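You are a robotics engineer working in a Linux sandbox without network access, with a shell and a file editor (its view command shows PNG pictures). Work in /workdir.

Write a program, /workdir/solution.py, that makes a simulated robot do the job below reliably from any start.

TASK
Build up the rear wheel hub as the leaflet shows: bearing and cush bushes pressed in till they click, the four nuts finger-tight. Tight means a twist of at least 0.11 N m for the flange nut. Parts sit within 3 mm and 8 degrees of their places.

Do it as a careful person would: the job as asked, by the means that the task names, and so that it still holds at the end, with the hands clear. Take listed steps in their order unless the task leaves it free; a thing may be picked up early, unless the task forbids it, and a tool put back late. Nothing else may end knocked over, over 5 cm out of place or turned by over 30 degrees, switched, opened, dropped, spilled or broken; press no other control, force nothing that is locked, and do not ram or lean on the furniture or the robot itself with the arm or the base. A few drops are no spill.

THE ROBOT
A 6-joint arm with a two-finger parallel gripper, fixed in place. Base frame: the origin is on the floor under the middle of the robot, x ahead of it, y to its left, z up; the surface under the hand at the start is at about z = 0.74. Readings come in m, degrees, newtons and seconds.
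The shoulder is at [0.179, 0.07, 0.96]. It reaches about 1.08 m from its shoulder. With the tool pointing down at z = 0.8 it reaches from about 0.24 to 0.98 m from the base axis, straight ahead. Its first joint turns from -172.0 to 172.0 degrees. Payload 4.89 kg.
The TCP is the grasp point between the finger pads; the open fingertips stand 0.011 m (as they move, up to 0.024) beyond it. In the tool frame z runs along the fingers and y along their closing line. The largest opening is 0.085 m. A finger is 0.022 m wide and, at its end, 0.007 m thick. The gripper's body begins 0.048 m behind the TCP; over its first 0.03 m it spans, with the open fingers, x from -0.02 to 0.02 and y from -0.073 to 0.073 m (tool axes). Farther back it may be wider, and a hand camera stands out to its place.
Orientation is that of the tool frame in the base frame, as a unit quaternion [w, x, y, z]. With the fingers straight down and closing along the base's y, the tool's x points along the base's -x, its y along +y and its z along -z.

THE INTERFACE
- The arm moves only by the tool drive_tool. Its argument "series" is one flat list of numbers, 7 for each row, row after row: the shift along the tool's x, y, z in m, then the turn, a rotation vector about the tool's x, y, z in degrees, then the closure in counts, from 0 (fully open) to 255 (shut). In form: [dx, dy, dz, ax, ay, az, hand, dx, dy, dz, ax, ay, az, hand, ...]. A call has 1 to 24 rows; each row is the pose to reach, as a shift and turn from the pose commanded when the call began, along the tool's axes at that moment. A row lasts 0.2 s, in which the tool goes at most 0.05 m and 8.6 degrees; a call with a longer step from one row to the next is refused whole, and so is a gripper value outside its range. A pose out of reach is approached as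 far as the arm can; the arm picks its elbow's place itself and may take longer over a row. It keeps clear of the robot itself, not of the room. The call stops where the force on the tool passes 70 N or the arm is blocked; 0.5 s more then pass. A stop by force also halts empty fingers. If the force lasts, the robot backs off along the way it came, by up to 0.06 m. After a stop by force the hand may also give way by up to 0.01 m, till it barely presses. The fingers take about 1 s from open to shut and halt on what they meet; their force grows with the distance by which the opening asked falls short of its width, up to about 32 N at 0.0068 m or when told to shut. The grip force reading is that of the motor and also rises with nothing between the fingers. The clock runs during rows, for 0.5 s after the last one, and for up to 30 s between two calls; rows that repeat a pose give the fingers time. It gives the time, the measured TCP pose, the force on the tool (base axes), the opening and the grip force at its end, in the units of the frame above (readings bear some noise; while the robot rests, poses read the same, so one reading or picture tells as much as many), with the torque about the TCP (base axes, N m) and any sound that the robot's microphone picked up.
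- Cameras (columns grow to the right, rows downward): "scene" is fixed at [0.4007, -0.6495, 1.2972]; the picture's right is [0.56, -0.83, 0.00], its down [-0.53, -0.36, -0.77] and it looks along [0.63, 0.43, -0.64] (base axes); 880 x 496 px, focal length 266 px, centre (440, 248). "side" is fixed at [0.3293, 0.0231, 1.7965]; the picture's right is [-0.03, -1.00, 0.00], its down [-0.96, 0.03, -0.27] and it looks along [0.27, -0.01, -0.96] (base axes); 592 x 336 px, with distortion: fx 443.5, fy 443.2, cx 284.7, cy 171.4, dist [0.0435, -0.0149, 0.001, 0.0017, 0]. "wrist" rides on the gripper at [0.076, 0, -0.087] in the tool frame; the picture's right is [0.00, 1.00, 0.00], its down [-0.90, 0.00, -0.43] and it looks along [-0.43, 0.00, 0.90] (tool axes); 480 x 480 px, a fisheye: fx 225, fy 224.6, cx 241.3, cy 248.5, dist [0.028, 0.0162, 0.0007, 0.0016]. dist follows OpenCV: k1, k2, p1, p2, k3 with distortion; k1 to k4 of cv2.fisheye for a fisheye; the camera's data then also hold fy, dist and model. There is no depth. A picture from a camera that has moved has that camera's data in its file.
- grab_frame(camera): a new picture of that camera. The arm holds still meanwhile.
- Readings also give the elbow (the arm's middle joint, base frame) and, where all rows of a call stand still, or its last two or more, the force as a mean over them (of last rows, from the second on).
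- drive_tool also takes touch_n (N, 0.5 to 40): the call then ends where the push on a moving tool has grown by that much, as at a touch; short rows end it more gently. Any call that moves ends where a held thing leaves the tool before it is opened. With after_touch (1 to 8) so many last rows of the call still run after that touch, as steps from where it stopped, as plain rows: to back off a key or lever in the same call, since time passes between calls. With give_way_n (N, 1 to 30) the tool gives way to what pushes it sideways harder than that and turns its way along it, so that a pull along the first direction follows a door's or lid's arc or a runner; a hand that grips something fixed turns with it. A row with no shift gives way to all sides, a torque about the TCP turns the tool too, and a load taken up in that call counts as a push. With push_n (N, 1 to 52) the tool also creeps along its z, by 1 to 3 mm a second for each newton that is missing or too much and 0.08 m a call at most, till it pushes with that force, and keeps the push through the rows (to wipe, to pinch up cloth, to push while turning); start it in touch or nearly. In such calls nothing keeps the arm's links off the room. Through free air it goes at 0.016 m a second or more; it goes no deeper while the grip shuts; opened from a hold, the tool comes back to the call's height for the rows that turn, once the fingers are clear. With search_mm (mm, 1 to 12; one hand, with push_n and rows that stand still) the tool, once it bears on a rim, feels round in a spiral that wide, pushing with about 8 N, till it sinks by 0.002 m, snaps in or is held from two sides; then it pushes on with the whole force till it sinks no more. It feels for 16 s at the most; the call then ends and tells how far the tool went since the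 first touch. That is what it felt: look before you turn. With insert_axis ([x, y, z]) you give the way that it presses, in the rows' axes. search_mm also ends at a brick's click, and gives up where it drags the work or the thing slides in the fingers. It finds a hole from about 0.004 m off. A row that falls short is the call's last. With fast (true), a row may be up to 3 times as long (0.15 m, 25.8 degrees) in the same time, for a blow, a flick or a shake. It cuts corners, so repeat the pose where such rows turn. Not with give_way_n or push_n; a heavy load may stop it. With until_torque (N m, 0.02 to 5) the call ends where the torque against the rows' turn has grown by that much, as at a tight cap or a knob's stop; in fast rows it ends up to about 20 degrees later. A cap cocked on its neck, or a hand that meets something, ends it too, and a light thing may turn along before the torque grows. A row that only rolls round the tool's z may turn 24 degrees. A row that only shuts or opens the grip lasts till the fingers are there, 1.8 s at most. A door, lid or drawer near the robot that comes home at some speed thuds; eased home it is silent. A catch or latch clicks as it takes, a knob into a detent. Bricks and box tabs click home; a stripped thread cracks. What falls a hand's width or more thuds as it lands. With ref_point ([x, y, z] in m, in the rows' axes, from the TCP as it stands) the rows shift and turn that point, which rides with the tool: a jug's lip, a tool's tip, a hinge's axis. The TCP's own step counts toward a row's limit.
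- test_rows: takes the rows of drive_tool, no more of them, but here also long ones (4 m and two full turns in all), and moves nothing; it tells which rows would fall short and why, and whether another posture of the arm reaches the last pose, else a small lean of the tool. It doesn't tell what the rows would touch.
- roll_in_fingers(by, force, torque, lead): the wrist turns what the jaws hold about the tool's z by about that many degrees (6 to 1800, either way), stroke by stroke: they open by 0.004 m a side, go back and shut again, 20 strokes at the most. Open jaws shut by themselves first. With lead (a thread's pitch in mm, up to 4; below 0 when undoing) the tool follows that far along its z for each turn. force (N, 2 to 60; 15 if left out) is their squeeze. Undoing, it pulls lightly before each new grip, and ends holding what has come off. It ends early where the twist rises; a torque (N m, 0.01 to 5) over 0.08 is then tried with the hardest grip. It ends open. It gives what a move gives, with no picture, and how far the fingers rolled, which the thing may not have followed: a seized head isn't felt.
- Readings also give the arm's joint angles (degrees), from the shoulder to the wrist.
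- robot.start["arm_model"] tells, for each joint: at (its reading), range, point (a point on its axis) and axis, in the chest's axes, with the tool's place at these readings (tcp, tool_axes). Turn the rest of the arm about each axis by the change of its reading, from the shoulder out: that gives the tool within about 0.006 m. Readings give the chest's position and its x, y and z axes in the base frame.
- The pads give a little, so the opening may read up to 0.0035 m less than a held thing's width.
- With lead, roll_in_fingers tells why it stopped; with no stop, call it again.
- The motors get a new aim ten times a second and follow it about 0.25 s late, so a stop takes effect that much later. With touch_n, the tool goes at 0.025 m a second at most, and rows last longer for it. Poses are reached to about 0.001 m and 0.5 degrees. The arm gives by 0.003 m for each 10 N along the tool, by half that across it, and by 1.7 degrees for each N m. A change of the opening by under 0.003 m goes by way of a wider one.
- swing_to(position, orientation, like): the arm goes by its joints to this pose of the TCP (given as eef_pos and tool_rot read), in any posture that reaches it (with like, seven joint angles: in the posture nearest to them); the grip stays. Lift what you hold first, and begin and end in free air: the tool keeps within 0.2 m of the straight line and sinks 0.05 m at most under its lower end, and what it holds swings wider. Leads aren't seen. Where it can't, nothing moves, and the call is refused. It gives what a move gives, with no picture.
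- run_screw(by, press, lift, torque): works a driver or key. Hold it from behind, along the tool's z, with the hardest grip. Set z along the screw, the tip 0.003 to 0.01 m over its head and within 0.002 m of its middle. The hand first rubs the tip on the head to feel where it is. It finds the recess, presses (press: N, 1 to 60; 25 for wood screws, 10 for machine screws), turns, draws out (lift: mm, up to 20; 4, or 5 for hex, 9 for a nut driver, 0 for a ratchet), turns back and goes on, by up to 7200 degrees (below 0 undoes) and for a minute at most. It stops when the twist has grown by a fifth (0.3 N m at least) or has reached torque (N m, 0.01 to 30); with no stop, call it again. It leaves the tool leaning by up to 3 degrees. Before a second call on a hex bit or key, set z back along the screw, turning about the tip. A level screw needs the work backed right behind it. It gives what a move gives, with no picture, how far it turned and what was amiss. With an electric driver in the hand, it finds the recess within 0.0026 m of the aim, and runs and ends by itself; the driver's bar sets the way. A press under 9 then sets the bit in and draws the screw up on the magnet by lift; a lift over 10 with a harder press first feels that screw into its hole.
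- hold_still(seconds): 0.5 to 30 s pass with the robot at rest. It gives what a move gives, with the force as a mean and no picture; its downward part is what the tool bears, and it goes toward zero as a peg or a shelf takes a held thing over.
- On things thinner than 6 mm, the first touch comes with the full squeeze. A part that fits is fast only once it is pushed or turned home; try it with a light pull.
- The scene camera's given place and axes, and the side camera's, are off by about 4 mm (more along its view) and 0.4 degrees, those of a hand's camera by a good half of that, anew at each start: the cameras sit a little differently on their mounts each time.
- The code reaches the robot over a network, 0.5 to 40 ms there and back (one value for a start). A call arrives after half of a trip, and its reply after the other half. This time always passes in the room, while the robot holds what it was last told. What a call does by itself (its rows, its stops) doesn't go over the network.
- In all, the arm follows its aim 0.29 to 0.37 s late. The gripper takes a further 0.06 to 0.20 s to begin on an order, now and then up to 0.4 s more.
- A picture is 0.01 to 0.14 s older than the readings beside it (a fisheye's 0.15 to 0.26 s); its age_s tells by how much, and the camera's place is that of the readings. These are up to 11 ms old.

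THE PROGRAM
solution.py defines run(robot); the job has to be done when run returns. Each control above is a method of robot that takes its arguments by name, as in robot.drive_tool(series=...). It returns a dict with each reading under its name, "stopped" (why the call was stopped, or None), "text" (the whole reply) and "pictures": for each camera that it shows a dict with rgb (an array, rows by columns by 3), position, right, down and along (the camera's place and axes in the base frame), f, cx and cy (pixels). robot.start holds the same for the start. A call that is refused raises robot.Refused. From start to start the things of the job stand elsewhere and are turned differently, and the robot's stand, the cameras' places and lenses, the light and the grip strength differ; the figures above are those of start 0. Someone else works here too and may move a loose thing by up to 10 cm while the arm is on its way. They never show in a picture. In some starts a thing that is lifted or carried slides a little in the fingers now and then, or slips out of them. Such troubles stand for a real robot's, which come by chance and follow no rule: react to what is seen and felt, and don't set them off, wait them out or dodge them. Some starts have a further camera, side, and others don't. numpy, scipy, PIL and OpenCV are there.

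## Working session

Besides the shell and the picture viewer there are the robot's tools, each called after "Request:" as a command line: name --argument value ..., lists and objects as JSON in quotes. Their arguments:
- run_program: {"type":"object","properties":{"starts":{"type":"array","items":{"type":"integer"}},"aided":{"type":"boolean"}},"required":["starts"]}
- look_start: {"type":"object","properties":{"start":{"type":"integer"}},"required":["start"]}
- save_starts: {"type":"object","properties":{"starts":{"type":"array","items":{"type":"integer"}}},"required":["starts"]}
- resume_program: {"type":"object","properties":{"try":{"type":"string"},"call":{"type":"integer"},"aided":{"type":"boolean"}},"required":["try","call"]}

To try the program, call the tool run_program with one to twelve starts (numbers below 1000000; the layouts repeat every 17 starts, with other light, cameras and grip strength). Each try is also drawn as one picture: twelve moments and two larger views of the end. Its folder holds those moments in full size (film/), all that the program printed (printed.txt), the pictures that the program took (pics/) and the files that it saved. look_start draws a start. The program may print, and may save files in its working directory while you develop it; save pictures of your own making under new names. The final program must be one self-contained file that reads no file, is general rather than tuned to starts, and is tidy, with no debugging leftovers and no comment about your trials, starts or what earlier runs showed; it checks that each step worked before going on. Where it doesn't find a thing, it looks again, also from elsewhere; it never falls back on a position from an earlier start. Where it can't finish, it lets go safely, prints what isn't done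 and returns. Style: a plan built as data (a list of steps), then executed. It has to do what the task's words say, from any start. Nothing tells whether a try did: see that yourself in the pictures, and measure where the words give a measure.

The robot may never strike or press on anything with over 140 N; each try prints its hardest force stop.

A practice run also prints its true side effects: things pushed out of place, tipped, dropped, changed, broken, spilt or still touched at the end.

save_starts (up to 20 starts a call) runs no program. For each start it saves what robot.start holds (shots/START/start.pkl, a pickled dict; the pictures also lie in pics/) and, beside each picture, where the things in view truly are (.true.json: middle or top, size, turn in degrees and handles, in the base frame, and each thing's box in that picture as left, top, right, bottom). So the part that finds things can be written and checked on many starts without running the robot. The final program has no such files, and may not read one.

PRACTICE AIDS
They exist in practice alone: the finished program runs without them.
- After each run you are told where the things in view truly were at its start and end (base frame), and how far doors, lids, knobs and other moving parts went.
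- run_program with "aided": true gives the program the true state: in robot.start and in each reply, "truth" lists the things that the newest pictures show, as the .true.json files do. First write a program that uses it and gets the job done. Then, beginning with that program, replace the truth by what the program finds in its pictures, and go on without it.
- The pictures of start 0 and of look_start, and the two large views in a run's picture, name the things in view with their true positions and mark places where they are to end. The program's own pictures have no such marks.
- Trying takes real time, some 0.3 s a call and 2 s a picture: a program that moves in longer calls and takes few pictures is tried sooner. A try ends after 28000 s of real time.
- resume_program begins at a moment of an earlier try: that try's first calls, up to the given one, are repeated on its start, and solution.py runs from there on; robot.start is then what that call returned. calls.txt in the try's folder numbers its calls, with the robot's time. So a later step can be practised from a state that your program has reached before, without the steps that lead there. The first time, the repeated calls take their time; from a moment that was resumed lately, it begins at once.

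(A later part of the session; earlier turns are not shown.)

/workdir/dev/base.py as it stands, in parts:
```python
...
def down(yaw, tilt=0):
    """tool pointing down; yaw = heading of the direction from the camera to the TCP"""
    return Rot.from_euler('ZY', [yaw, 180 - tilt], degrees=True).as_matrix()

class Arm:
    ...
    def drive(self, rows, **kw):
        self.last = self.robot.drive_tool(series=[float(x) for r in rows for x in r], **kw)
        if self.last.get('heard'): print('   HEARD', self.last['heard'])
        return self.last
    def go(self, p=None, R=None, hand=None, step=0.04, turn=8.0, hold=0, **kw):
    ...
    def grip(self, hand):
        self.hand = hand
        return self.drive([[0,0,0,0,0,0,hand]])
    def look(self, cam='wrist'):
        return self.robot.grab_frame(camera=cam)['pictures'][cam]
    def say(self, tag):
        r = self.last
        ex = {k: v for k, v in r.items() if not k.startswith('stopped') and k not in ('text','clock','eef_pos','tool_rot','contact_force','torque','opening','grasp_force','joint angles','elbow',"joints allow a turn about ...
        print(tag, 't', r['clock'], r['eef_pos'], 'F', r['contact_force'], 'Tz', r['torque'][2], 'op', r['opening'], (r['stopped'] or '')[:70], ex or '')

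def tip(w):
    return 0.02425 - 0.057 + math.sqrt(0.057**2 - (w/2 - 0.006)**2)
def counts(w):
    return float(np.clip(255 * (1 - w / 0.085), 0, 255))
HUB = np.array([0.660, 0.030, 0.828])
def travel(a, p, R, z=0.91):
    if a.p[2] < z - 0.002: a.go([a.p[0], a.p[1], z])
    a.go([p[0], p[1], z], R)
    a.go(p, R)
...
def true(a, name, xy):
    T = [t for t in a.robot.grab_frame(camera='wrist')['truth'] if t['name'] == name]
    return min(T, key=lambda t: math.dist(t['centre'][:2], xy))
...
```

```bash
cd /workdir && sed -n '/^def pick_true/,$p' runs/010_start0/solution.py | tail -n +12; echo ------; sed -n '/^def pick_true/,$p' runs/009_start0/solution.py | tail -n +12; echo -----;  sed -n '/^def run/,$p' runs/008_start0/solution.py; cat runs/010_start0/printed.txt | cut -c1-250
```

```text
def insert(a, H, hang, w, depth, R, tag):
    """H rim point; hang: part below the fingertips"""
    z0 = hang + tip(w)
    travel(a, H + [0, 0, z0 + 0.003], R, max(0.91, H[2] + z0 + 0.025))
    a.fine(H + [0, 0, z0 + 0.003], R, tol=0.0005); a.say(tag + ' above'); a.look()
    goal = H + [0, 0, z0 - depth]
    a.go(goal, R, step=0.001, touch_n=4); a.say('down')
    if a.p[2] > goal[2] + 0.0015:
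        still(a, 8, push_n=6); a.say('push')
    if a.p[2] > goal[2] + 0.0025:
        still(a, push_n=8, search_mm=3); a.say('search')

def press(a, H, R):
    a.go(H + [0, 0, 0.05]); a.grip(255)
    a.go(H + [0, 0, 0.01], R, step=0.002, touch_n=3); a.say('touch')
    still(a, 5, push_n=15); a.say('push')
    a.go(H + [0, 0, 0.06])

def run(robot):
    a = Arm(robot)
    R = down(0)
    pick_true(a, 'distance tube', [0.573, 0.119], 0.785 - 0.014, 0.018, -45)
    insert(a, HUB - [0, 0, 0.012], 0.031, 0.018, 0.017, R, 'tube')
    a.grip(counts(0.03))
    pick_true(a, 'wheel bearing', [0.532, -0.003], 0.752 - 0.006, 0.037, 0)
    insert(a, HUB, 0.006, 0.037, 0.005, R, 'bearing')
    a.grip(counts(0.05)); press(a, HUB, R)
    for xy, off, yaw in (([0.639, -0.094], [0.037, 0, 0], 40), ([0.632, -0.287], [-0.037, 0, 0], 0), ([0.538, -0.29], [0, 0.037, 0], 0), ([0.687, -0.324], [0, -0.037, 0], 0)):
        pick_true(a, 'cush bush', xy, 0.764 - 0.012, 0.022, yaw)
        insert(a, HUB + off, 0.012, 0.022, 0.0105, R, 'bush')
        a.grip(counts(0.035)); press(a, HUB + off, R)
    t = true(a, 'sprocket carrier', [0.5, -0.16])
    pick_true(a, 'sprocket carrier', t['centre'][:2], 0.766, 0.044, (t['yaw'] + 45) % 90 - 45)
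    insert(a, HUB + [0, 0, 0.002], 0.026, 0.044, 0.018, R, 'carrier')
    still(a, 6, push_n=8); a.say('push')
    still(a, 6, push_n=20); a.say('push')
    a.grip(counts(0.056)); a.say('released')
    a.go(HUB + [0, 0, 0.09]); a.look()
    c = np.array([0.653, 0.2795, 0])
    R1 = down(-10.6)
    mid = 0.0457
    a.hand = counts(0.068)
    g = c + R1[:, 1] * mid + [0, 0, 0.752 + tip(0.053)]
    travel(a, g + [0, 0, 0.04], R1); a.look()
    a.fine(g + [0, 0, 0.015], R1, tol=0.0007)
    a.go(g, R1, step=0.002, touch_n=4); a.say('at grasp')
    a.grip(255); a.say('gripped')
    H = HUB + R[:, 1] * mid; H[2] = 0.854
    insert(a, H, -0.002, 0.053, 0.0045, R, 'sprocket'); a.look()
    a.grip(counts(0.062)); a.say('released'); a.look()
    a.go(H + [0, 0, 0.07]); a.go(HUB + [0, 0, 0.09]); a.look()
    print(true(a, 'bright drive sprocket', c[:2]))
    t = true(a, 'flange nut', [0.719, -0.157])
    pick_true(a, 'flange nut', [0.719, -0.157], 0.744, 0.014, (t['yaw'] + 30) % 60 - 30)
    a.look()
    S = HUB + [-0.0304, -0.0304, 0.026]
    z0 = 0.004 + tip(0.014)
    travel(a, S + [0, 0, z0 + 0.003], R)
    a.fine(S + [0, 0, z0 + 0.003], R, tol=0.0005); a.say('nut above'); a.look()
    a.go(S + [0, 0, z0 - 0.008], R, step=0.001, touch_n=2); a.say('down'); a.look()
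    print(true(a, 'flange nut', S[:2]))
    still(a, 6, push_n=4); a.say('push')
    print(true(a, 'flange nut', S[:2]))
    for i in range(8):
        a.last = robot.roll_in_fingers(by=360, force=15, torque=0.16, lead=1.25); a.say('roll'); print(a.last['text'].split('\n')[-3:], a.last['tool_rot'])
        print(true(a, 'flange nut', S[:2]))
------
def run(robot):
    a = Arm(robot, 255)
    R = down(0)
    still(a, 6, push_n=8); a.say('push')
    still(a, 6, push_n=20); a.say('push')
    a.go(a.p, R)
    a.grip(counts(0.056)); a.say('released')
    a.go(HUB + [0, 0, 0.09])
    # sprocket, gripped from the centre hole to the teeth
    c = np.array([0.653, 0.2795, 0])
    R1 = down(-10.6)
    y = R1[:, 1]
    mid = (0.0194 + 0.0727) / 2
    a.hand = counts(0.068)
    g = c + y * mid + [0, 0, 0.752 + tip(0.053)]
    travel(a, g + [0, 0, 0.04], R1)
    a.fine(g + [0, 0, 0.015], R1, tol=0.0007)
    a.go(g, R1, step=0.002, touch_n=4); a.say('at grasp')
    a.grip(255); a.say('gripped'); a.look()
    a.go(g + [0, 0, 0.02], step=0.005); a.last = robot.hold_still(seconds=0.5); a.say('lifted'); print(a.last['torque']); a.look()
    print(true(a, 'bright drive sprocket', c[:2]))
    H = HUB + R[:, 1] * mid; H[2] = 0.854 + tip(0.053) - 0.002
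    travel(a, H + [0, 0, 0.006], R, 0.92)
    a.fine(H + [0, 0, 0.006], R, tol=0.0005); a.say('above'); a.look(); a.look('scene')
    print(true(a, 'bright drive sprocket', c[:2]), a.p, a.last['tool_rot'])
    a.go(H - [0, 0, 0.008], R, step=0.001, touch_n=3); a.say('down'); a.look()
    print(true(a, 'bright drive sprocket', c[:2]), a.p, a.last['tool_rot'])
-----
def run(robot):
    a = Arm(robot, 255)
    R = down(0)
    for xy, off in (([0.639, -0.094], [0.037, 0, 0]), ([0.632, -0.287], [-0.037, 0, 0]), ([0.538, -0.29], [0, 0.037, 0]), ([0.687, -0.324], [0, -0.037, 0])):
        pick_true(a, 'cush bush', xy, 0.764 - 0.012, 0.022, 0)
        H = HUB + off
        travel(a, H + [0, 0, 0.012 + 0.003 + tip(0.022)], R)
        a.fine(H + [0, 0, 0.012 + 0.003 + tip(0.022)], R, tol=0.0005); a.say('above'); a.look()
        a.go(H + [0, 0, 0.0015 + tip(0.022)], R, step=0.001, touch_n=4); a.say('down')
        if a.last['stopped']:
            still(a, push_n=10, search_mm=3); a.say('search')
        a.grip(counts(0.035)); a.say('released')
        a.go(H + [0, 0, 0.06]); a.look()
        a.grip(255)
        a.go(H + [0, 0, 0.05]); a.go(H + [0, 0, 0.01], R, step=0.002, touch_n=2); a.say('touch bush')
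        for f in (5, 10, 20, 30):
            still(a, 5, push_n=f); a.say('push %d' % f)
        a.go(H + [0, 0, 0.06])
    a.look()
    # carrier: studs at 97 deg
    t = true(a, 'sprocket carrier', [0.5, -0.16])
    pick_true(a, 'sprocket carrier', t['centre'][:2], 0.766, 0.043, t['yaw'] - 180)
    a.look()
    travel(a, HUB + [0, 0, 0.026 + 0.003 + tip(0.043)], R)
    a.fine(HUB + [0, 0, 0.026 + 0.003 + tip(0.043)], R, tol=0.0005); a.say('above'); a.look(); a.look('scene')
    a.go(HUB + [0, 0, 0.005 + tip(0.043)], R, step=0.001, touch_n=4); a.say('down')
    still(a, push_n=15, search_mm=3); a.say('search')
    a.look()
    a.grip(counts(0.056)); a.say('released')
    a.go(HUB + [0, 0, 0.08]); a.look()
at grasp t 14.4 [0.573, 0.1195, 0.7943] F [-0.5, -0.7, 1.2] Tz -0.01 op 0.0346  
gripped t 15.9 [0.5731, 0.1195, 0.7944] F [-0.4, -0.5, 0.0] Tz -0.02 op 0.0171  {'mean force': [0.01, 0.09, 0.09]}
lifted t 18.2 [0.5737, 0.1198, 0.9089] F [-0.3, 0.3, -0.8] Tz 0.0 op 0.0171  {'mean force': [-0.04, 0.1, -0.63]}
tube above t 24.4 [0.6597, 0.03, 0.8743] F [0.6, -0.1, -0.2] Tz 0.01 op 0.0171  
down t 29.3 [0.6591, 0.0295, 0.855] F [-0.1, -0.4, -0.5] Tz 0.02 op 0.0171  
at grasp t 41.4 [0.5318, -0.0027, 0.7694] F [0.9, -0.3, -0.8] Tz 0.02 op 0.0536  
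gripped t 42.9 [0.5319, -0.0028, 0.7695] F [0.4, 0.6, 0.7] Tz -0.03 op 0.037  {'mean force': [-0.08, 0.22, 0.15]}
lifted t 45.4 [0.5327, -0.002, 0.9099] F [-0.7, -0.1, -1.2] Tz 0.0 op 0.037  {'mean force': [-0.3, 0.17, -0.57]}
bearing above t 49.1 [0.6598, 0.0301, 0.8602] F [-0.1, 0.7, -1.2] Tz -0.02 op 0.037  
down t 51.2 [0.6606, 0.0301, 0.8562] F [0.1, 0.0, -0.5] Tz 0.02 op 0.037 stopped in row 8: the force on the tool changed by as much as was aske 
push t 53.5 [0.6606, 0.0299, 0.8554] F [-4.4, -0.4, 5.7] Tz -0.01 op 0.037  {'mean force': [-5.27, 0.05, 4.22]}
search t 59.4 [0.6594, 0.0303, 0.852] F [-0.7, -0.1, 0.2] Tz 0.03 op 0.0363 stopped in row 3: it sank and bears again, or is held from two sides;  {'mean force': [-2.67, 0.85, 7.03], 'the tool went since the first touch': [-0.0008, 0.0004, -0.0032]}
touch t 65.9 [0.6604, 0.0305, 0.8623] F [-0.5, 0.8, 0.4] Tz 0.01 op 0.0 stopped in row 10: the force on the tool changed by as much as was ask 
push t 67.6 [0.6605, 0.0306, 0.8552] F [0.2, -0.4, 0.0] Tz -0.01 op 0.0  {'mean force': [-2.61, 0.24, 9.55]}
at grasp t 82.8 [0.6385, -0.0937, 0.7758] F [-0.1, 0.0, 0.5] Tz 0.01 op 0.0381  
gripped t 84.1 [0.6385, -0.0937, 0.7759] F [-0.5, 0.6, 0.5] Tz 0.03 op 0.0216  {'mean force': [-0.2, -0.01, 0.05]}
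lifted t 86.6 [0.6374, -0.0937, 0.9111] F [-0.1, -0.6, 0.3] Tz -0.01 op 0.0216  {'mean force': [-0.15, -0.11, -0.1]}
bush above t 94.9 [0.6962, 0.0296, 0.8671] F [0.4, 0.3, -0.1] Tz -0.02 op 0.0216  
down t 98.4 [0.6971, 0.03, 0.853] F [-0.5, 0.8, -0.4] Tz -0.01 op 0.0216  
   HEARD snap
touch t 105.6 [0.6978, 0.0306, 0.8538] F [-0.1, 0.1, 1.7] Tz 0.0 op 0.0 stopped in row 15: the force on the tool changed by as much as was ask {'heard': 'snap'}
push t 107.3 [0.6977, 0.0304, 0.8537] F [-2.9, -0.3, 15.0] Tz 0.0 op 0.0  {'mean force': [-3.82, 0.18, 13.33]}
at grasp t 123.3 [0.6825, -0.2918, 0.7762] F [-0.3, 1.4, 4.5] Tz 0.01 op 0.0414  
gripped t 129.0 [0.6822, -0.2914, 0.7765] F [-1.2, 2.4, 6.5] Tz -0.02 op 0.0227  {'mean force': [-1.55, 1.97, 5.43]}
lifted t 131.5 [0.6835, -0.2928, 0.9069] F [0.2, -0.7, 0.2] Tz 0.03 op 0.0002  {'mean force': [0.18, 0.17, 0.04]}
bush above t 141.6 [0.6238, 0.0298, 0.8664] F [-1.2, 0.8, 0.4] Tz -0.04 op 0.0002  
down t 144.9 [0.623, 0.0306, 0.8537] F [0.4, -0.6, 0.6] Tz 0.02 op 0.0002  
touch t 152.7 [0.6242, 0.0305, 0.852] F [0.0, -0.2, 0.4] Tz 0.01 op 0.0003 stopped in row 17: the force on the tool changed by as much as was ask 
push t 154.4 [0.624, 0.0303, 0.8519] F [-4.1, -0.2, 14.2] Tz 0.01 op 0.0003  {'mean force': [-4.16, 0.42, 13.54]}
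at grasp t 170.8 [0.5381, -0.2895, 0.7762] F [-0.4, 0.0, -0.1] Tz -0.02 op 0.0378  
gripped t 172.1 [0.538, -0.2895, 0.7756] F [-0.5, 0.5, -0.6] Tz -0.02 op 0.0212  {'mean force': [0.01, -0.06, 0.09]}
lifted t 174.6 [0.5385, -0.2899, 0.909] F [-0.4, -0.8, -0.2] Tz 0.01 op 0.0212  {'mean force': [-0.12, -0.27, -0.32]}
bush above t 183.9 [0.6595, 0.0663, 0.8669] F [-0.2, 0.6, 0.5] Tz -0.01 op 0.0212  
down t 187.4 [0.6601, 0.0673, 0.8538] F [0.0, 0.0, -0.8] Tz 0.0 op 0.0212  
   HEARD snap
touch t 194.7 [0.6597, 0.0667, 0.8538] F [0.6, 0.1, 0.9] Tz -0.01 op 0.0003 stopped in row 15: the force on the tool changed by as much as was ask {'heard': 'snap'}
push t 196.4 [0.6598, 0.0667, 0.8537] F [-3.0, 0.3, 14.1] Tz 0.0 op 0.0003  {'mean force': [-2.67, 0.54, 13.06]}
at grasp t 212.6 [0.7074, -0.3125, 0.776] F [0.6, -0.4, 0.2] Tz 0.0 op 0.0382  
gripped t 213.9 [0.7074, -0.3125, 0.776] F [-0.7, 0.1, 0.6] Tz -0.03 op 0.0292  {'mean force': [-0.11, -0.02, 0.05]}
lifted t 216.5 [0.7089, -0.31, 0.911] F [0.5, -0.5, -0.2] Tz -0.01 op 0.0292  {'mean force': [-0.05, 0.19, -0.04]}
bush above t 225.4 [0.66, -0.0075, 0.8665] F [-0.5, -0.2, -0.3] Tz -0.04 op 0.0292  
down t 227.2 [0.6606, -0.0077, 0.8634] F [-0.3, 0.3, 0.9] Tz 0.0 op 0.0292 stopped in row 7: the force on the tool changed by as much as was aske 
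push t 229.6 [0.6604, -0.0078, 0.8633] F [1.5, 2.4, 4.7] Tz -0.02 op 0.0292  {'mean force': [1.62, 1.82, 5.18]}
search t 237.1 [0.6599, -0.0083, 0.8641] F [-0.7, 1.1, 2.3] Tz -0.01 op 0.0292 stopped in row 3: it sank and bears again, or is held from two sides;  {'mean force': [0.45, 1.58, 7.92], 'the tool went since the first touch': [-0.0005, -0.0008, 0.0009]
touch t 242.9 [0.661, -0.0076, 0.8732] F [-0.1, -0.5, 0.2] Tz 0.02 op 0.0004 stopped in row 5: the force on the tool changed by as much as was aske 
push t 244.6 [0.6614, -0.0079, 0.8728] F [-1.8, -1.6, 13.2] Tz 0.03 op 0.0004  {'mean force': [-1.75, -0.69, 12.97]}
at grasp t 260.6 [0.508, -0.1669, 0.7878] F [-0.4, -0.7, 0.0] Tz 0.0 op 0.0605  
gripped t 262.9 [0.5075, -0.1676, 0.7881] F [-0.1, 0.4, 2.7] Tz 0.01 op 0.0436  {'mean force': [-0.26, 0.08, 1.93]}
lifted t 265.4 [0.5086, -0.1659, 0.9088] F [0.5, -0.4, -3.4] Tz -0.01 op 0.0436  {'mean force': [-0.2, -0.04, -3.31]}
carrier above t 273.8 [0.667, 0.0284, 0.8985] F [0.3, -3.5, 10.6] Tz -0.15 op 0.0117 stopped in row 2: the force on the tool passed its limit at 82 N (the  {'stops so far': '2, the hardest at 82 N'}
down t 274.6 [0.6679, 0.0284, 0.9022] F [0.7, -2.4, 5.9] Tz 0.03 op 0.0001 stopped in row 1: the force on the tool changed by as much as was aske {'stops so far': '2, the hardest at 82 N'}
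push t 276.9 [0.6669, 0.0294, 0.9021] F [-0.5, -0.2, 4.9] Tz -0.01 op 0.0001  {'mean force': [-0.37, -1.31, 5.97], 'stops so far': '2, the hardest at 82 N'}
search t 293.8 [0.6673, 0.0351, 0.8968] F [2.6, 1.6, 7.7] Tz -0.01 op 0.0001  {'mean force': [-0.26, 2.06, 7.7], 'the tool went since the first touch': [0.0004, 0.0058, -0.0054], 'stops so far': '2, the hardest at 82 N'}
push t 295.6 [0.6673, 0.035, 0.8967] F [1.7, 2.7, 7.7] Tz 0.05 op 0.0001  {'mean force': [2.25, 2.48, 7.5], 'stops so far': '2, the hardest at 82 N'}
push t 297.6 [0.6678, 0.0349, 0.8963] F [2.4, 4.7, 18.2] Tz 0.11 op 0.0001  {'mean force': [0.94, 4.46, 17.71], 'stops so far': '2, the hardest at 82 N'}
   HEARD pop
released t 300.1 [0.6677, 0.0348, 0.8965] F [-0.1, -0.7, 0.6] Tz 0.0 op 0.0558  {'mean force': [0.08, 0.91, 0.82], 'heard': 'pop', 'stops so far': '2, the hardest at 82 N'}
at grasp t 312.5 [0.6623, 0.3246, 0.7718] F [0.3, 0.7, 0.1] Tz 0.01 op 0.0683  {'stops so far': '2, the hardest at 82 N'}
gripped t 314.5 [0.6624, 0.3244, 0.7718] F [-0.8, 0.2, 1.1] Tz 0.0 op 0.0526  {'mean force': [-0.38, 0.74, 0.28], 'stops so far': '2, the hardest at 82 N'}
   HEARD pop
   HEARD snap
   HEARD snap
sprocket above t 325.2 [0.6613, 0.0698, 0.871] F [3.5, -0.7, 28.5] Tz 0.23 op 0.0688  {'heard': 'snap', 'stops so far': '3, the hardest at 82 N'}
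   HEARD pop
down t 326.6 [0.6617, 0.072, 0.8768] F [-3.1, 6.6, 11.2] Tz -0.14 op 0.0645 stopped in row 4: the force on the tool changed by as much as was aske {'heard': 'pop', 'stops so far': '3, the hardest at 82 N'}
push t 328.9 [0.6624, 0.0703, 0.8855] F [1.3, 2.6, 0.5] Tz 0.0 op 0.0525  {'mean force': [-0.12, 6.12, 5.86], 'stops so far': '3, the hardest at 82 N'}
search t 345.8 [0.6607, 0.0685, 0.8854] F [4.1, -0.7, 1.6] Tz 0.17 op 0.0525  {'mean force': [-0.32, 1.4, 2.22], 'the tool went since the first touch': [-0.0016, -0.0018, -0.0001], 'stops so far': '3, the hardest at 82 N'}
released t 347.5 [0.6605, 0.0685, 0.8855] F [-0.6, 0.8, -0.4] Tz -0.02 op 0.062  {'mean force': [-0.09, 0.21, -1.09], 'stops so far': '3, the hardest at 82 N'}
{'name': 'bright drive sprocket', 'centre': [0.659, 0.022, 0.874], 'size': [0.146, 0.146, 0.006], 'yaw': -91.0, 'tilt': 7, 'foot_top_z': [0.861, 0.888]}
at grasp t 363.0 [0.7195, -0.1571, 0.7678] F [-0.4, 0.5, 0.1] Tz -0.01 op 0.03  {'stops so far': '3, the hardest at 82 N'}
gripped t 364.5 [0.7195, -0.1571, 0.7679] F [-0.1, -1.2, -0.3] Tz -0.02 op 0.0147  {'mean force': [-0.03, 0.09, 0.28], 'stops so far': '3, the hardest at 82 N'}
lifted t 367.0 [0.7179, -0.1554, 0.9084] F [0.7, 0.4, -0.4] Tz 0.02 op 0.0147  {'mean force': [0.27, -0.03, -0.32], 'stops so far': '3, the hardest at 82 N'}
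nut above t 375.3 [0.6297, -0.0015, 0.8887] F [-7.6, -29.8, 58.8] Tz -0.16 op 0.0151  {'stops so far': '3, the hardest at 82 N'}
down t 376.4 [0.6294, -0.0007, 0.8899] F [-2.8, 0.0, 5.3] Tz 0.03 op 0.0151 stopped in row 3: the force on the tool changed by as much as was aske {'stops so far': '3, the hardest at 82 N'}
{'name': 'flange nut', 'centre': [0.629, -0.001, 0.87], 'size': [0.018, 0.018, 0.012], 'yaw': -132.0, 'tilt': 15, 'foot_top_z': [0.861, 0.879]}
push t 378.3 [0.6308, -0.0015, 0.8906] F [0.7, -1.0, 4.9] Tz -0.02 op 0.0144  {'mean force': [-1.04, -0.7, 4.7], 'stops so far': '3, the hardest at 82 N'}
{'name': 'flange nut', 'centre': [0.631, -0.002, 0.87], 'size': [0.018, 0.018, 0.012], 'yaw': -133.0, 'tilt': 15, 'foot_top_z': [0.861, 0.879]}
roll t 400.3 [0.6307, 0.0038, 0.8984] F [-0.6, -0.2, 0.9] Tz 0.0 op 0.0 the grip shut on nothing {'mean force': [-1.1, 0.18, 0.64], 'stops so far': '3, the hardest at 82 N', 'fingers rolled': 160.0, 'strokes': 2}
['fingers rolled: 160.0', 'strokes: 2', 'stopped: the grip shut on nothing'] [-0.003, -0.173, 0.985, -0.006]
{'name': 'flange nut', 'centre': [0.527, -0.025, 0.748], 'size': [0.018, 0.018, 0.012], 'yaw': 99.0, 'tilt': 94, 'foot_top_z': [0.736, 0.76]}
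roll t 402.6 [0.6307, 0.0038, 0.8984] F [-1.4, -0.2, 0.9] Tz 0.0 op 0.0 the jaws are shut, and hold nothing {'mean force': [-0.98, 0.12, 0.71], 'stops so far': '3, the hardest at 82 N', 'fingers rolled': 0.0, 'strokes': 0}
['fingers rolled: 0.0', 'strokes: 0', 'stopped: the jaws are shut, and hold nothing'] [-0.003, -0.174, 0.985, -0.006]
{'name': 'flange nut', 'centre': [0.527, -0.025, 0.748], 'size': [0.018, 0.018, 0.012], 'yaw': 99.0, 'tilt': 94, 'foot_top_z': [0.736, 0.76]}
roll t 404.8 [0.6307, 0.0038, 0.8985] F [-0.8, 0.6, 0.7] Tz 0.02 op 0.0 the jaws are shut, and hold nothing {'mean force': [-0.82, 0.34, 0.68], 'stops so far': '3, the hardest at 82 N', 'fingers rolled': 0.0, 'strokes': 0}
['fingers rolled: 0.0', 'strokes: 0', 'stopped: the jaws are shut, and hold nothing'] [-0.003, -0.174, 0.985, -0.006]
{'name': 'flange nut', 'centre': [0.527, -0.025, 0.748], 'size': [0.018, 0.018, 0.012], 'yaw': 99.0, 'tilt': 94, 'foot_top_z': [0.736, 0.76]}
roll t 407.0 [0.6307, 0.0038, 0.8985] F [-1.5, 0.5, 0.9] Tz 0.01 op 0.0 the jaws are shut, and hold nothing {'mean force': [-0.93, 0.08, 0.77], 'stops so far': '3, the hardest at 82 N', 'fingers rolled': 0.0, 'strokes': 0}
['fingers rolled: 0.0', 'strokes: 0', 'stopped: the jaws are shut, and hold nothing'] [-0.003, -0.174, 0.985, -0.006]
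{'name': 'flange nut', 'centre': [0.527, -0.025, 0.748], 'size': [0.018, 0.018, 0.012], 'yaw': 99.0, 'tilt': 94, 'foot_top_z': [0.736, 0.76]}
roll t 409.2 [0.6307, 0.0038, 0.8986] F [-2.0, -0.2, 1.4] Tz -0.01 op 0.0 the jaws are shut, and hold nothing {'mean force': [-1.06, 0.25, 0.88], 'stops so far': '3, the hardest at 82 N', 'fingers rolled': 0.0, 'strokes': 0}
['fingers rolled: 0.0', 'strokes: 0', 'stopped: the jaws are shut, and hold nothing'] [-0.003, -0.174, 0.985, -0.006]
{'name': 'flange nut', 'centre': [0.527, -0.025, 0.748], 'size': [0.018, 0.018, 0.012], 'yaw': 99.0, 'tilt': 94, 'foot_top_z': [0.736, 0.76]}
roll t 411.4 [0.6307, 0.0038, 0.8986] F [-0.8, 0.9, 0.6] Tz -0.01 op 0.0 the jaws are shut, and hold nothing {'mean force': [-0.93, 0.43, 0.96], 'stops so far': '3, the hardest at 82 N', 'fingers rolled': 0.0, 'strokes': 0}
['fingers rolled: 0.0', 'strokes: 0', 'stopped: the jaws are shut, and hold nothing'] [-0.002, -0.174, 0.985, -0.007]
{'name': 'flange nut', 'centre': [0.527, -0.025, 0.748], 'size': [0.018, 0.018, 0.012], 'yaw': 99.0, 'tilt': 94, 'foot_top_z': [0.736, 0.76]}
roll t 413.7 [0.6305, 0.0038, 0.8987] F [-0.1, 0.5, 0.1] Tz 0.0 op 0.0 the jaws are shut, and hold nothing {'mean force': [-1.03, 0.29, 0.75], 'stops so far': '3, the hardest at 82 N', 'fingers rolled': 0.0, 'strokes': 0}
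['fingers rolled: 0.0', 'strokes: 0', 'stopped: the jaws are shut, and hold nothing'] [-0.003, -0.174, 0.985, -0.006]
{'name': 'flange nut', 'centre': [0.527, -0.025, 0.748], 'size': [0.018, 0.018, 0.012], 'yaw': 99.0, 'tilt': 94, 'foot_top_z': [0.736, 0.76]}
roll t 415.9 [0.6305, 0.0038, 0.8988] F [-1.5, 0.0, 0.5] Tz 0.03 op 0.0 the jaws are shut, and hold nothing {'mean force': [-0.98, 0.1, 0.44], 'stops so far': '3, the hardest at 82 N', 'fingers rolled': 0.0, 'strokes': 0}
['fingers rolled: 0.0', 'strokes: 0', 'stopped: the jaws are shut, and hold nothing'] [-0.003, -0.174, 0.985, -0.006]
{'name': 'flange nut', 'centre': [0.527, -0.025, 0.748], 'size': [0.018, 0.018, 0.012], 'yaw': 99.0, 'tilt': 94, 'foot_top_z': [0.736, 0.76]}
```

```bash
cd /workdir && cat dev/base.py > solution.py && cat >> solution.py <<'EOF'

def quat(R):
    q = Rot.from_matrix(R).as_quat(); return [float(q[3]), float(q[0]), float(q[1]), float(q[2])]
def exact(a, p, R):
    a.last = a.robot.swing_to(position=[float(x) for x in p], orientation=quat(R), like=a.last['joint angles'])
def sink(a, dz, step=0.001, **kw):
    n = min(24, max(1, math.ceil(dz / step)))
    return a.drive([[0, 0, dz * i / n, 0, 0, 0, a.hand] for i in range(1, n + 1)], **kw)
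def pick2(a, name, xy, ztip, w, yaw=None):
    for _ in range(3):
        travel(a, [xy[0], xy[1], 0.83], a.R if yaw is None else down(yaw))
        T = a.robot.grab_frame(camera='wrist')['truth']
        t = min([t for t in T if t['name'] == name and t['centre'][2] < 0.78], key=lambda t: math.dist(t['centre'][:2], xy))
        moved = math.dist(xy, t['centre'][:2]) > 0.003
        xy = t['centre'][:2]
        if not moved and _ > 0: break
    if yaw is None:
        o = [q for q in T if q is not t]
        near = min(o, key=lambda q: math.dist(q['centre'][:2], xy))
        d = np.array(near['centre'][:2]) - xy
        yaw = (math.degrees(math.atan2(d[1], d[0])) + 90) % 180 - 90
        if name == 'flange nut': yaw = yaw + (t['yaw'] - yaw + 30) % 60 - 30
    R = down(yaw)
    a.go([xy[0], xy[1], 0.83], R, hand=counts(w + 0.014))
    a.go([xy[0], xy[1], ztip + tip(w) + 0.005], R)
    exact(a, [xy[0], xy[1], ztip + tip(w)], R)
    a.grip(255); a.say('gripped ' + name)
    a.go([xy[0], xy[1], 0.91])
    return yaw
def insert(a, H, hang, w, depth, R, tag):
    z0 = hang + tip(w)
    travel(a, H + [0, 0, z0 + 0.006], R, max(0.91, H[2] + z0 + 0.025))
    exact(a, H + [0, 0, z0 + 0.003], R); a.say(tag + ' above'); a.look()
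    sink(a, depth + 0.003, touch_n=4); a.say('down')
def press(a, H, R):
    a.go(H + [0, 0, 0.05]); a.grip(255)
    exact(a, H + [0, 0, 0.045], R)
    sink(a, 0.03, 0.002, touch_n=12); a.say('press')
    a.go(H + [0, 0, 0.06])

def run(robot):
    a = Arm(robot)
    R = down(0)
    pick2(a, 'distance tube', [0.573, 0.119], 0.785 - 0.014, 0.018, -45)
    insert(a, HUB - [0, 0, 0.012], 0.031, 0.018, 0.017, R, 'tube')
    a.grip(counts(0.03))
    pick2(a, 'wheel bearing', [0.532, -0.003], 0.752 - 0.006, 0.037, 0)
    insert(a, HUB, 0.006, 0.037, 0.005, R, 'bearing')
    a.grip(counts(0.05)); press(a, HUB, R)
    for xy, off, yaw in (([0.639, -0.094], [0.037, 0, 0], 40), ([0.632, -0.287], [-0.037, 0, 0], None), ([0.538, -0.29], [0, 0.037, 0], None), ([0.687, -0.324], [0, -0.037, 0], None)):
        pick2(a, 'cush bush', xy, 0.764 - 0.012, 0.022, yaw)
        insert(a, HUB + off, 0.012, 0.022, 0.0105, R, 'bush')
        a.grip(counts(0.035)); press(a, HUB + off, R)
    t = true(a, 'sprocket carrier', [0.5, -0.16])
    pick2(a, 'sprocket carrier', t['centre'][:2], 0.766, 0.044, (t['yaw'] + 45) % 90 - 45)
    insert(a, HUB + [0, 0, 0.002], 0.026, 0.044, 0.020, R, 'carrier')
    a.grip(counts(0.056)); a.say('released')
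    a.go(HUB + [0, 0, 0.09]); a.look()
    print(true(a, 'sprocket carrier', HUB[:2]))
    c = np.array([0.653, 0.2795, 0])
    R1 = down(-10.6)
    mid = 0.0457
    a.hand = counts(0.068)
    g = c + R1[:, 1] * mid + [0, 0, 0.752 + tip(0.053)]
    travel(a, g + [0, 0, 0.02], R1)
    exact(a, g + [0, 0, 0.015], R1)
    sink(a, 0.015, 0.002, touch_n=4); a.say('at grasp')
    a.grip(255); a.say('gripped'); a.go([g[0], g[1], 0.92])
    H = HUB + R[:, 1] * mid; H[2] = 0.854
    travel(a, H + [0, 0, 0.04], R, 0.92)
    print(true(a, 'bright drive sprocket', c[:2]), a.p)
    insert(a, H, -0.002, 0.053, 0.0045, R, 'sprocket'); a.look()
    print(true(a, 'bright drive sprocket', c[:2]))
    a.grip(counts(0.062)); a.say('released'); a.look()
    a.go(H + [0, 0, 0.07]); a.go(HUB + [0, 0, 0.09]); a.look()
    print(true(a, 'bright drive sprocket', c[:2]))
    pick2(a, 'flange nut', [0.719, -0.157], 0.7445, 0.014)
    a.look()
    S = HUB + [-0.0304, -0.0304, 0.026]
    insert(a, S, 0.0045, 0.014, 0.005, R, 'nut')
    print(true(a, 'flange nut', S[:2]))
    for i in range(4):
        a.last = robot.roll_in_fingers(by=720, force=15, torque=0.16, lead=1.25); a.say('roll'); print(a.last['text'].split('\n')[-3:], a.last['tool_rot'])
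        print(true(a, 'flange nut', S[:2]))
EOF
```

```text
(no output)
```

Request:
run_program --starts '[0]' --aided true

```text
start 0: the program ran to its end; ended at 419 s after 212 calls; force stops 0; side effects: none; picture: runs/012_start0/film.png
truly, at the start (base frame, m): distance tube middle [0.573, 0.119, 0.762], turned 179.0 degrees; sprocket carrier middle [0.508, -0.167, 0.761], turned 142.0 degrees; bright drive sprocket middle [0.653, 0.28, 0.757], turned -101.0 degrees; axle collar middle [0.8, 0.02, 0.75], turned -29.0 degrees; wheel bearing middle [0.532, -0.003, 0.746], turned 23.0 degrees; cush bush middle [0.632, -0.287, 0.752], turned 141.0 degrees; cush bush middle [0.639, -0.094, 0.752], turned -60.0 degrees; cush bush middle [0.538, -0.29, 0.752], turned 73.0 degrees; cush bush middle [0.687, -0.324, 0.752], turned 177.0 degrees; flange nut middle [0.796, 0.222, 0.746], turned 138.0 degrees; flange nut middle [0.824, 0.332, 0.746], turned 76.0 degrees; flange nut middle [0.854, 0.273, 0.746], turned -118.0 degrees; flange nut middle [0.719, -0.157, 0.746], turned -147.0 degrees; red-ringed bright gear middle [0.56, -0.495, 0.748], turned -90.0 degrees; blue-ringed bright gear middle [0.65, -0.415, 0.748], turned -90.0 degrees
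truly, at the end (base frame, m): distance tube middle [0.66, 0.03, 0.793], turned -119.0 degrees; sprocket carrier middle [0.66, 0.03, 0.833], turned 180.0 degrees; bright drive sprocket middle [0.66, 0.03, 0.841], turned -90.0 degrees; axle collar middle [0.8, 0.02, 0.75], turned -29.0 degrees; wheel bearing middle [0.66, 0.03, 0.822], turned 21.0 degrees; cush bush middle [0.623, 0.03, 0.818], turned 179.0 degrees; cush bush middle [0.697, 0.03, 0.818], turned -102.0 degrees; cush bush middle [0.66, 0.067, 0.818], turned 151.0 degrees; cush bush middle [0.66, -0.007, 0.818], turned 111.0 degrees; flange nut middle [0.796, 0.222, 0.746], turned 138.0 degrees; flange nut middle [0.824, 0.332, 0.746], turned 76.0 degrees; flange nut middle [0.854, 0.273, 0.746], turned -118.0 degrees; flange nut middle [0.629, 0.0, 0.85], turned -74.0 degrees; hub leaflet middle [0.941, 0.03, 0.873], turned -90.0 degrees; sprocket board middle [0.653, 0.279, 0.747], turned -101.0 degrees; blue-ringed bright gear middle [0.65, -0.415, 0.748], turned -90.0 degrees
0763, 0.8704] F [-0.4, 0.4, 0.2] Tz -0.02 op 0.062  {'mean force': [-0.07, -0.16, -1.07]}
{'name': 'bright drive sprocket', 'centre': [0.661, 0.03, 0.841], 'size': [0.146, 0.146, 0.006], 'yaw': -90.0, 'tilt': 0, 'foot_top_z': [0.838, 0.844]}
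gripped flange nut t 238.5 [0.7189, -0.1575, 0.7693] F [0.7, 0.2, 0.8] Tz -0.01 op 0.0148  {'mean force': [-0.1, 0.07, 0.24]}
nut above t 245.7 [0.6299, -0.0006, 0.8864] F [-0.5, -0.8, 0.6] Tz 0.02 op 0.0148  
   HEARD pop
down t 248.2 [0.6298, -0.0002, 0.8807] F [-0.2, 0.6, 1.3] Tz 0.01 op 0.0148 stopped in row 8: the force on the tool changed by as much as was aske {'heard': 'pop'}
{'name': 'flange nut', 'centre': [0.629, 0.0, 0.858], 'size': [0.018, 0.018, 0.012], 'yaw': -61.0, 'tilt': 0, 'foot_top_z': [0.852, 0.864]}
roll t 299.4 [0.6288, -0.0008, 0.879] F [0.3, -0.1, -0.2] Tz 0.0 op 0.0229  {'mean force': [-0.04, 0.07, 0.04], 'heard': 'snap', 'fingers rolled': 720.0, 'strokes': 6}
['heard: snap', 'fingers rolled: 720.0', 'strokes: 6'] [0.003, -0.005, 1.0, 0.005]
{'name': 'flange nut', 'centre': [0.629, -0.001, 0.855], 'size': [0.018, 0.018, 0.012], 'yaw': -60.0, 'tilt': 0, 'foot_top_z': [0.849, 0.861]}
roll t 351.9 [0.629, -0.0009, 0.8771] F [-0.1, 0.3, 0.4] Tz 0.02 op 0.0229  {'mean force': [-0.07, -0.08, -0.06], 'fingers rolled': 720.0, 'strokes': 6}
['chest axes: [[1.0, 0.0, 0.0], [0.0, 1.0, 0.0], [0.0, 0.0, 1.0]]', 'fingers rolled: 720.0', 'strokes: 6'] [-0.001, -0.009, 1.0, 0.008]
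{'name': 'flange nut', 'centre': [0.629, -0.001, 0.853], 'size': [0.018, 0.018, 0.012], 'yaw': -59.0, 'tilt': 0, 'foot_top_z': [0.847, 0.859]}
roll t 404.5 [0.6295, -0.0009, 0.8748] F [-0.2, 0.9, 0.4] Tz -0.02 op 0.0229  {'mean force': [0.03, -0.07, -0.06], 'fingers rolled': 720.0, 'strokes': 6}
['chest axes: [[1.0, 0.0, 0.0], [0.0, 1.0, 0.0], [0.0, 0.0, 1.0]]', 'fingers rolled: 720.0', 'strokes: 6'] [-0.003, -0.008, 1.0, 0.009]
{'name': 'flange nut', 'centre': [0.629, 0.0, 0.85], 'size': [0.018, 0.018, 0.012], 'yaw': -57.0, 'tilt': 0, 'foot_top_z': [0.844, 0.856]}
roll t 419.1 [0.6293, -0.0009, 0.8747] F [0.6, 0.0, -0.3] Tz -0.01 op 0.0232 the twist at the wrist rose to the torque asked for {'mean force': [-0.05, -0.15, -0.06], 'fingers rolled': 38.0, 'strokes': 2}
['fingers rolled: 38.0', 'strokes: 2', 'stopped: the twist at the wrist rose to the torque asked for'] [-0.002, -0.15, 0.989, 0.01]
{'name': 'flange nut', 'centre': [0.629, 0.0, 0.85], 'size': [0.018, 0.018, 0.012], 'yaw': -74.0, 'tilt': 0, 'foot_top_z': [0.844, 0.856]}
```

```bash
cd /workdir && cut -c1-230 runs/012_start0/printed.txt; ls runs/012_start0/pics
```

```text
gripped distance tube t 12.5 [0.5733, 0.1188, 0.795] F [-0.5, 0.0, 0.0] Tz -0.01 op 0.0176  {'mean force': [0.08, -0.1, 0.17]}
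tube above t 17.5 [0.6602, 0.0299, 0.8739] F [0.3, 1.4, 0.2] Tz 0.01 op 0.0176  
down t 22.2 [0.6596, 0.0297, 0.8551] F [0.5, 0.6, 0.2] Tz 0.01 op 0.0176  
gripped wheel bearing t 35.5 [0.5314, -0.003, 0.7694] F [0.3, -0.3, 0.6] Tz 0.01 op 0.037  {'mean force': [-0.17, 0.18, 0.07]}
bearing above t 40.5 [0.66, 0.0299, 0.8598] F [0.3, 0.2, -1.3] Tz 0.02 op 0.037  
down t 42.9 [0.6597, 0.0304, 0.852] F [0.0, -0.8, -1.3] Tz -0.04 op 0.037  
   HEARD snap
press t 51.3 [0.66, 0.0298, 0.852] F [1.2, 1.9, 0.8] Tz -0.01 op 0.0002 stopped in row 15: the force on the tool changed by as much as was ask {'heard': 'snap'}
gripped cush bush t 64.6 [0.6391, -0.094, 0.7759] F [0.8, -0.1, -0.2] Tz 0.0 op 0.0215  {'mean force': [-0.15, 0.05, -0.06]}
bush above t 69.8 [0.6967, 0.0297, 0.8668] F [-0.5, 0.1, 0.0] Tz 0.0 op 0.0215  
down t 73.3 [0.697, 0.0297, 0.8537] F [-0.5, 0.0, -0.6] Tz 0.0 op 0.0215  
   HEARD snap
press t 81.0 [0.6977, 0.0301, 0.854] F [-0.1, -0.2, 0.2] Tz -0.01 op 0.0001 stopped in row 13: the force on the tool changed by as much as was ask {'heard': 'snap'}
gripped cush bush t 95.0 [0.632, -0.2867, 0.7758] F [-0.5, -0.6, -0.5] Tz 0.02 op 0.022  {'mean force': [0.13, -0.16, -0.23]}
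bush above t 100.6 [0.6229, 0.0297, 0.8678] F [0.1, 0.8, -0.4] Tz 0.01 op 0.022  
down t 102.8 [0.623, 0.0302, 0.8627] F [-1.1, 0.5, -0.2] Tz -0.01 op 0.022 stopped in row 8: the force on the tool changed by as much as was aske 
   HEARD snap
press t 110.4 [0.6226, 0.0299, 0.8541] F [-0.3, 0.2, 1.3] Tz 0.03 op 0.0 stopped in row 12: the force on the tool changed by as much as was ask {'heard': 'snap'}
gripped cush bush t 125.1 [0.5378, -0.2905, 0.776] F [0.7, -0.7, 0.8] Tz -0.03 op 0.022  {'mean force': [0.09, -0.03, 0.09]}
bush above t 131.3 [0.6601, 0.0672, 0.8671] F [-0.6, -0.2, 0.5] Tz -0.01 op 0.022  
down t 134.8 [0.6609, 0.0668, 0.8546] F [-1.2, -0.5, 0.2] Tz 0.01 op 0.022  
   HEARD snap
press t 142.6 [0.66, 0.0672, 0.854] F [0.0, -0.7, 0.7] Tz 0.03 op 0.0 stopped in row 14: the force on the tool changed by as much as was ask {'heard': 'snap'}
gripped cush bush t 157.4 [0.6871, -0.3238, 0.7761] F [-0.1, -1.2, 0.2] Tz -0.02 op 0.0213  {'mean force': [0.08, -0.07, -0.12]}
bush above t 163.4 [0.6602, -0.007, 0.8673] F [0.5, -0.4, -0.4] Tz -0.02 op 0.0213  
down t 166.0 [0.6601, -0.0068, 0.8595] F [-0.9, -0.7, -0.4] Tz -0.02 op 0.0213 stopped in row 10: the force on the tool changed by as much as was ask 
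   HEARD snap
press t 173.7 [0.6607, -0.0076, 0.8539] F [0.3, -0.6, -0.3] Tz 0.02 op 0.0 stopped in row 12: the force on the tool changed by as much as was ask {'heard': 'snap'}
gripped sprocket carrier t 187.3 [0.5083, -0.1668, 0.788] F [0.7, 0.4, 0.5] Tz 0.07 op 0.0439  {'mean force': [-0.05, 0.14, 0.02]}
carrier above t 192.7 [0.6606, 0.0298, 0.8811] F [0.9, -0.1, -3.0] Tz -0.01 op 0.0439  
down t 198.1 [0.6601, 0.0298, 0.8601] F [-0.3, -0.1, -2.5] Tz 0.04 op 0.0439 stopped in row 23: the force on the tool changed by as much as was ask 
released t 199.4 [0.6601, 0.0298, 0.8601] F [1.3, 1.0, 0.4] Tz 0.0 op 0.0564  {'mean force': [0.04, -0.07, -0.38]}
{'name': 'sprocket carrier', 'centre': [0.66, 0.03, 0.833], 'size': [0.108, 0.108, 0.042], 'yaw': 180.0, 'tilt': 0, 'foot_top_z': [0.812, 0.854]}
at grasp t 209.4 [0.6614, 0.3242, 0.7726] F [0.2, 0.5, -0.4] Tz -0.04 op 0.0683  
gripped t 211.6 [0.6615, 0.3246, 0.7728] F [0.4, 1.2, 0.0] Tz 0.01 op 0.0528  {'mean force': [0.03, 0.52, 0.31]}
{'name': 'bright drive sprocket', 'centre': [0.66, 0.031, 0.878], 'size': [0.146, 0.146, 0.006], 'yaw': -90.0, 'tilt': 0, 'foot_top_z': [0.875, 0.882]} [0.659  0.0775 0.8944]
sprocket above t 220.0 [0.6603, 0.0756, 0.8756] F [-0.1, 0.4, -5.7] Tz 0.0 op 0.0528  
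down t 222.5 [0.6607, 0.0763, 0.8703] F [0.1, 0.1, -5.2] Tz 0.0 op 0.0528 stopped in row 8: the force on the tool changed by as much as was aske 
{'name': 'bright drive sprocket', 'centre': [0.661, 0.03, 0.855], 'size': [0.146, 0.146, 0.006], 'yaw': -90.0, 'tilt': 0, 'foot_top_z': [0.851, 0.858]}
released t 223.6 [0.6607, 0.0763, 0.8704] F [-0.4, 0.4, 0.2] Tz -0.02 op 0.062  {'mean force': [-0.07, -0.16, -1.07]}
{'name': 'bright drive sprocket', 'centre': [0.661, 0.03, 0.841], 'size': [0.146, 0.146, 0.006], 'yaw': -90.0, 'tilt': 0, 'foot_top_z': [0.838, 0.844]}
gripped flange nut t 238.5 [0.7189, -0.1575, 0.7693] F [0.7, 0.2, 0.8] Tz -0.01 op 0.0148  {'mean force': [-0.1, 0.07, 0.24]}
nut above t 245.7 [0.6299, -0.0006, 0.8864] F [-0.5, -0.8, 0.6] Tz 0.02 op 0.0148  
   HEARD pop
down t 248.2 [0.6298, -0.0002, 0.8807] F [-0.2, 0.6, 1.3] Tz 0.01 op 0.0148 stopped in row 8: the force on the tool changed by as much as was aske {'heard': 'pop'}
{'name': 'flange nut', 'centre': [0.629, 0.0, 0.858], 'size': [0.018, 0.018, 0.012], 'yaw': -61.0, 'tilt': 0, 'foot_top_z': [0.852, 0.864]}
roll t 299.4 [0.6288, -0.0008, 0.879] F [0.3, -0.1, -0.2] Tz 0.0 op 0.0229  {'mean force': [-0.04, 0.07, 0.04], 'heard': 'snap', 'fingers rolled': 720.0, 'strokes': 6}
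['heard: snap', 'fingers rolled: 720.0', 'strokes: 6'] [0.003, -0.005, 1.0, 0.005]
{'name': 'flange nut', 'centre': [0.629, -0.001, 0.855], 'size': [0.018, 0.018, 0.012], 'yaw': -60.0, 'tilt': 0, 'foot_top_z': [0.849, 0.861]}
roll t 351.9 [0.629, -0.0009, 0.8771] F [-0.1, 0.3, 0.4] Tz 0.02 op 0.0229  {'mean force': [-0.07, -0.08, -0.06], 'fingers rolled': 720.0, 'strokes': 6}
['chest axes: [[1.0, 0.0, 0.0], [0.0, 1.0, 0.0], [0.0, 0.0, 1.0]]', 'fingers rolled: 720.0', 'strokes: 6'] [-0.001, -0.009, 1.0, 0.008]
{'name': 'flange nut', 'centre': [0.629, -0.001, 0.853], 'size': [0.018, 0.018, 0.012], 'yaw': -59.0, 'tilt': 0, 'foot_top_z': [0.847, 0.859]}
roll t 404.5 [0.6295, -0.0009, 0.8748] F [-0.2, 0.9, 0.4] Tz -0.02 op 0.0229  {'mean force': [0.03, -0.07, -0.06], 'fingers rolled': 720.0, 'strokes': 6}
['chest axes: [[1.0, 0.0, 0.0], [0.0, 1.0, 0.0], [0.0, 0.0, 1.0]]', 'fingers rolled: 720.0', 'strokes: 6'] [-0.003, -0.008, 1.0, 0.009]
{'name': 'flange nut', 'centre': [0.629, 0.0, 0.85], 'size': [0.018, 0.018, 0.012], 'yaw': -57.0, 'tilt': 0, 'foot_top_z': [0.844, 0.856]}
roll t 419.1 [0.6293, -0.0009, 0.8747] F [0.6, 0.0, -0.3] Tz -0.01 op 0.0232 the twist at the wrist rose to the torque asked for {'mean force': [-0.05, -0.15, -0.06], 'fingers rolled': 38.0, 'strokes': 2}
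['fingers rolled: 38.0', 'strokes: 2', 'stopped: the twist at the wrist rose to the torque asked for'] [-0.002, -0.15, 0.989, 0.01]
{'name': 'flange nut', 'centre': [0.629, 0.0, 0.85], 'size': [0.018, 0.018, 0.012], 'yaw': -74.0, 'tilt': 0, 'foot_top_z': [0.844, 0.856]}
000_scene.json
000_scene.png
000_side.json
000_side.png
000_wrist.json
000_wrist.png
003_wrist.json
003_wrist.png
008_wrist.json
008_wrist.png
019_wrist.json
019_wrist.png
027_wrist.json
027_wrist.png
031_wrist.json
031_wrist.png
042_wrist.json
042_wrist.png
056_wrist.json
056_wrist.png
060_wrist.json
060_wrist.png
071_wrist.json
071_wrist.png
085_wrist.json
085_wrist.png
089_wrist.json
089_wrist.png
100_wrist.json
100_wrist.png
113_wrist.json
113_wrist.png
118_wrist.json
118_wrist.png
129_wrist.json
129_wrist.png
142_wrist.json
142_wrist.png
146_wrist.json
146_wrist.png
157_wrist.json
157_wrist.png
166_wrist.json
166_wrist.png
170_wrist.json
170_wrist.png
174_wrist.json
174_wrist.png
184_wrist.json
184_wrist.png
189_wrist.json
189_wrist.png
190_wrist.json
190_wrist.png
200_wrist.json
200_wrist.png
205_wrist.json
205_wrist.png
208_wrist.json
208_wrist.png
209_wrist.json
209_wrist.png
211_wrist.json
211_wrist.png
214_wrist.json
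214_wrist.png
215_wrist.json
215_wrist.png
218_wrist.json
218_wrist.png
222_wrist.json
222_wrist.png
229_wrist.json
229_wrist.png
234_wrist.json
234_wrist.png
237_wrist.json
237_wrist.png
240_wrist.json
240_wrist.png
243_wrist.json
243_wrist.png
246_wrist.json
246_wrist.png
248_wrist.json
248_wrist.png
```

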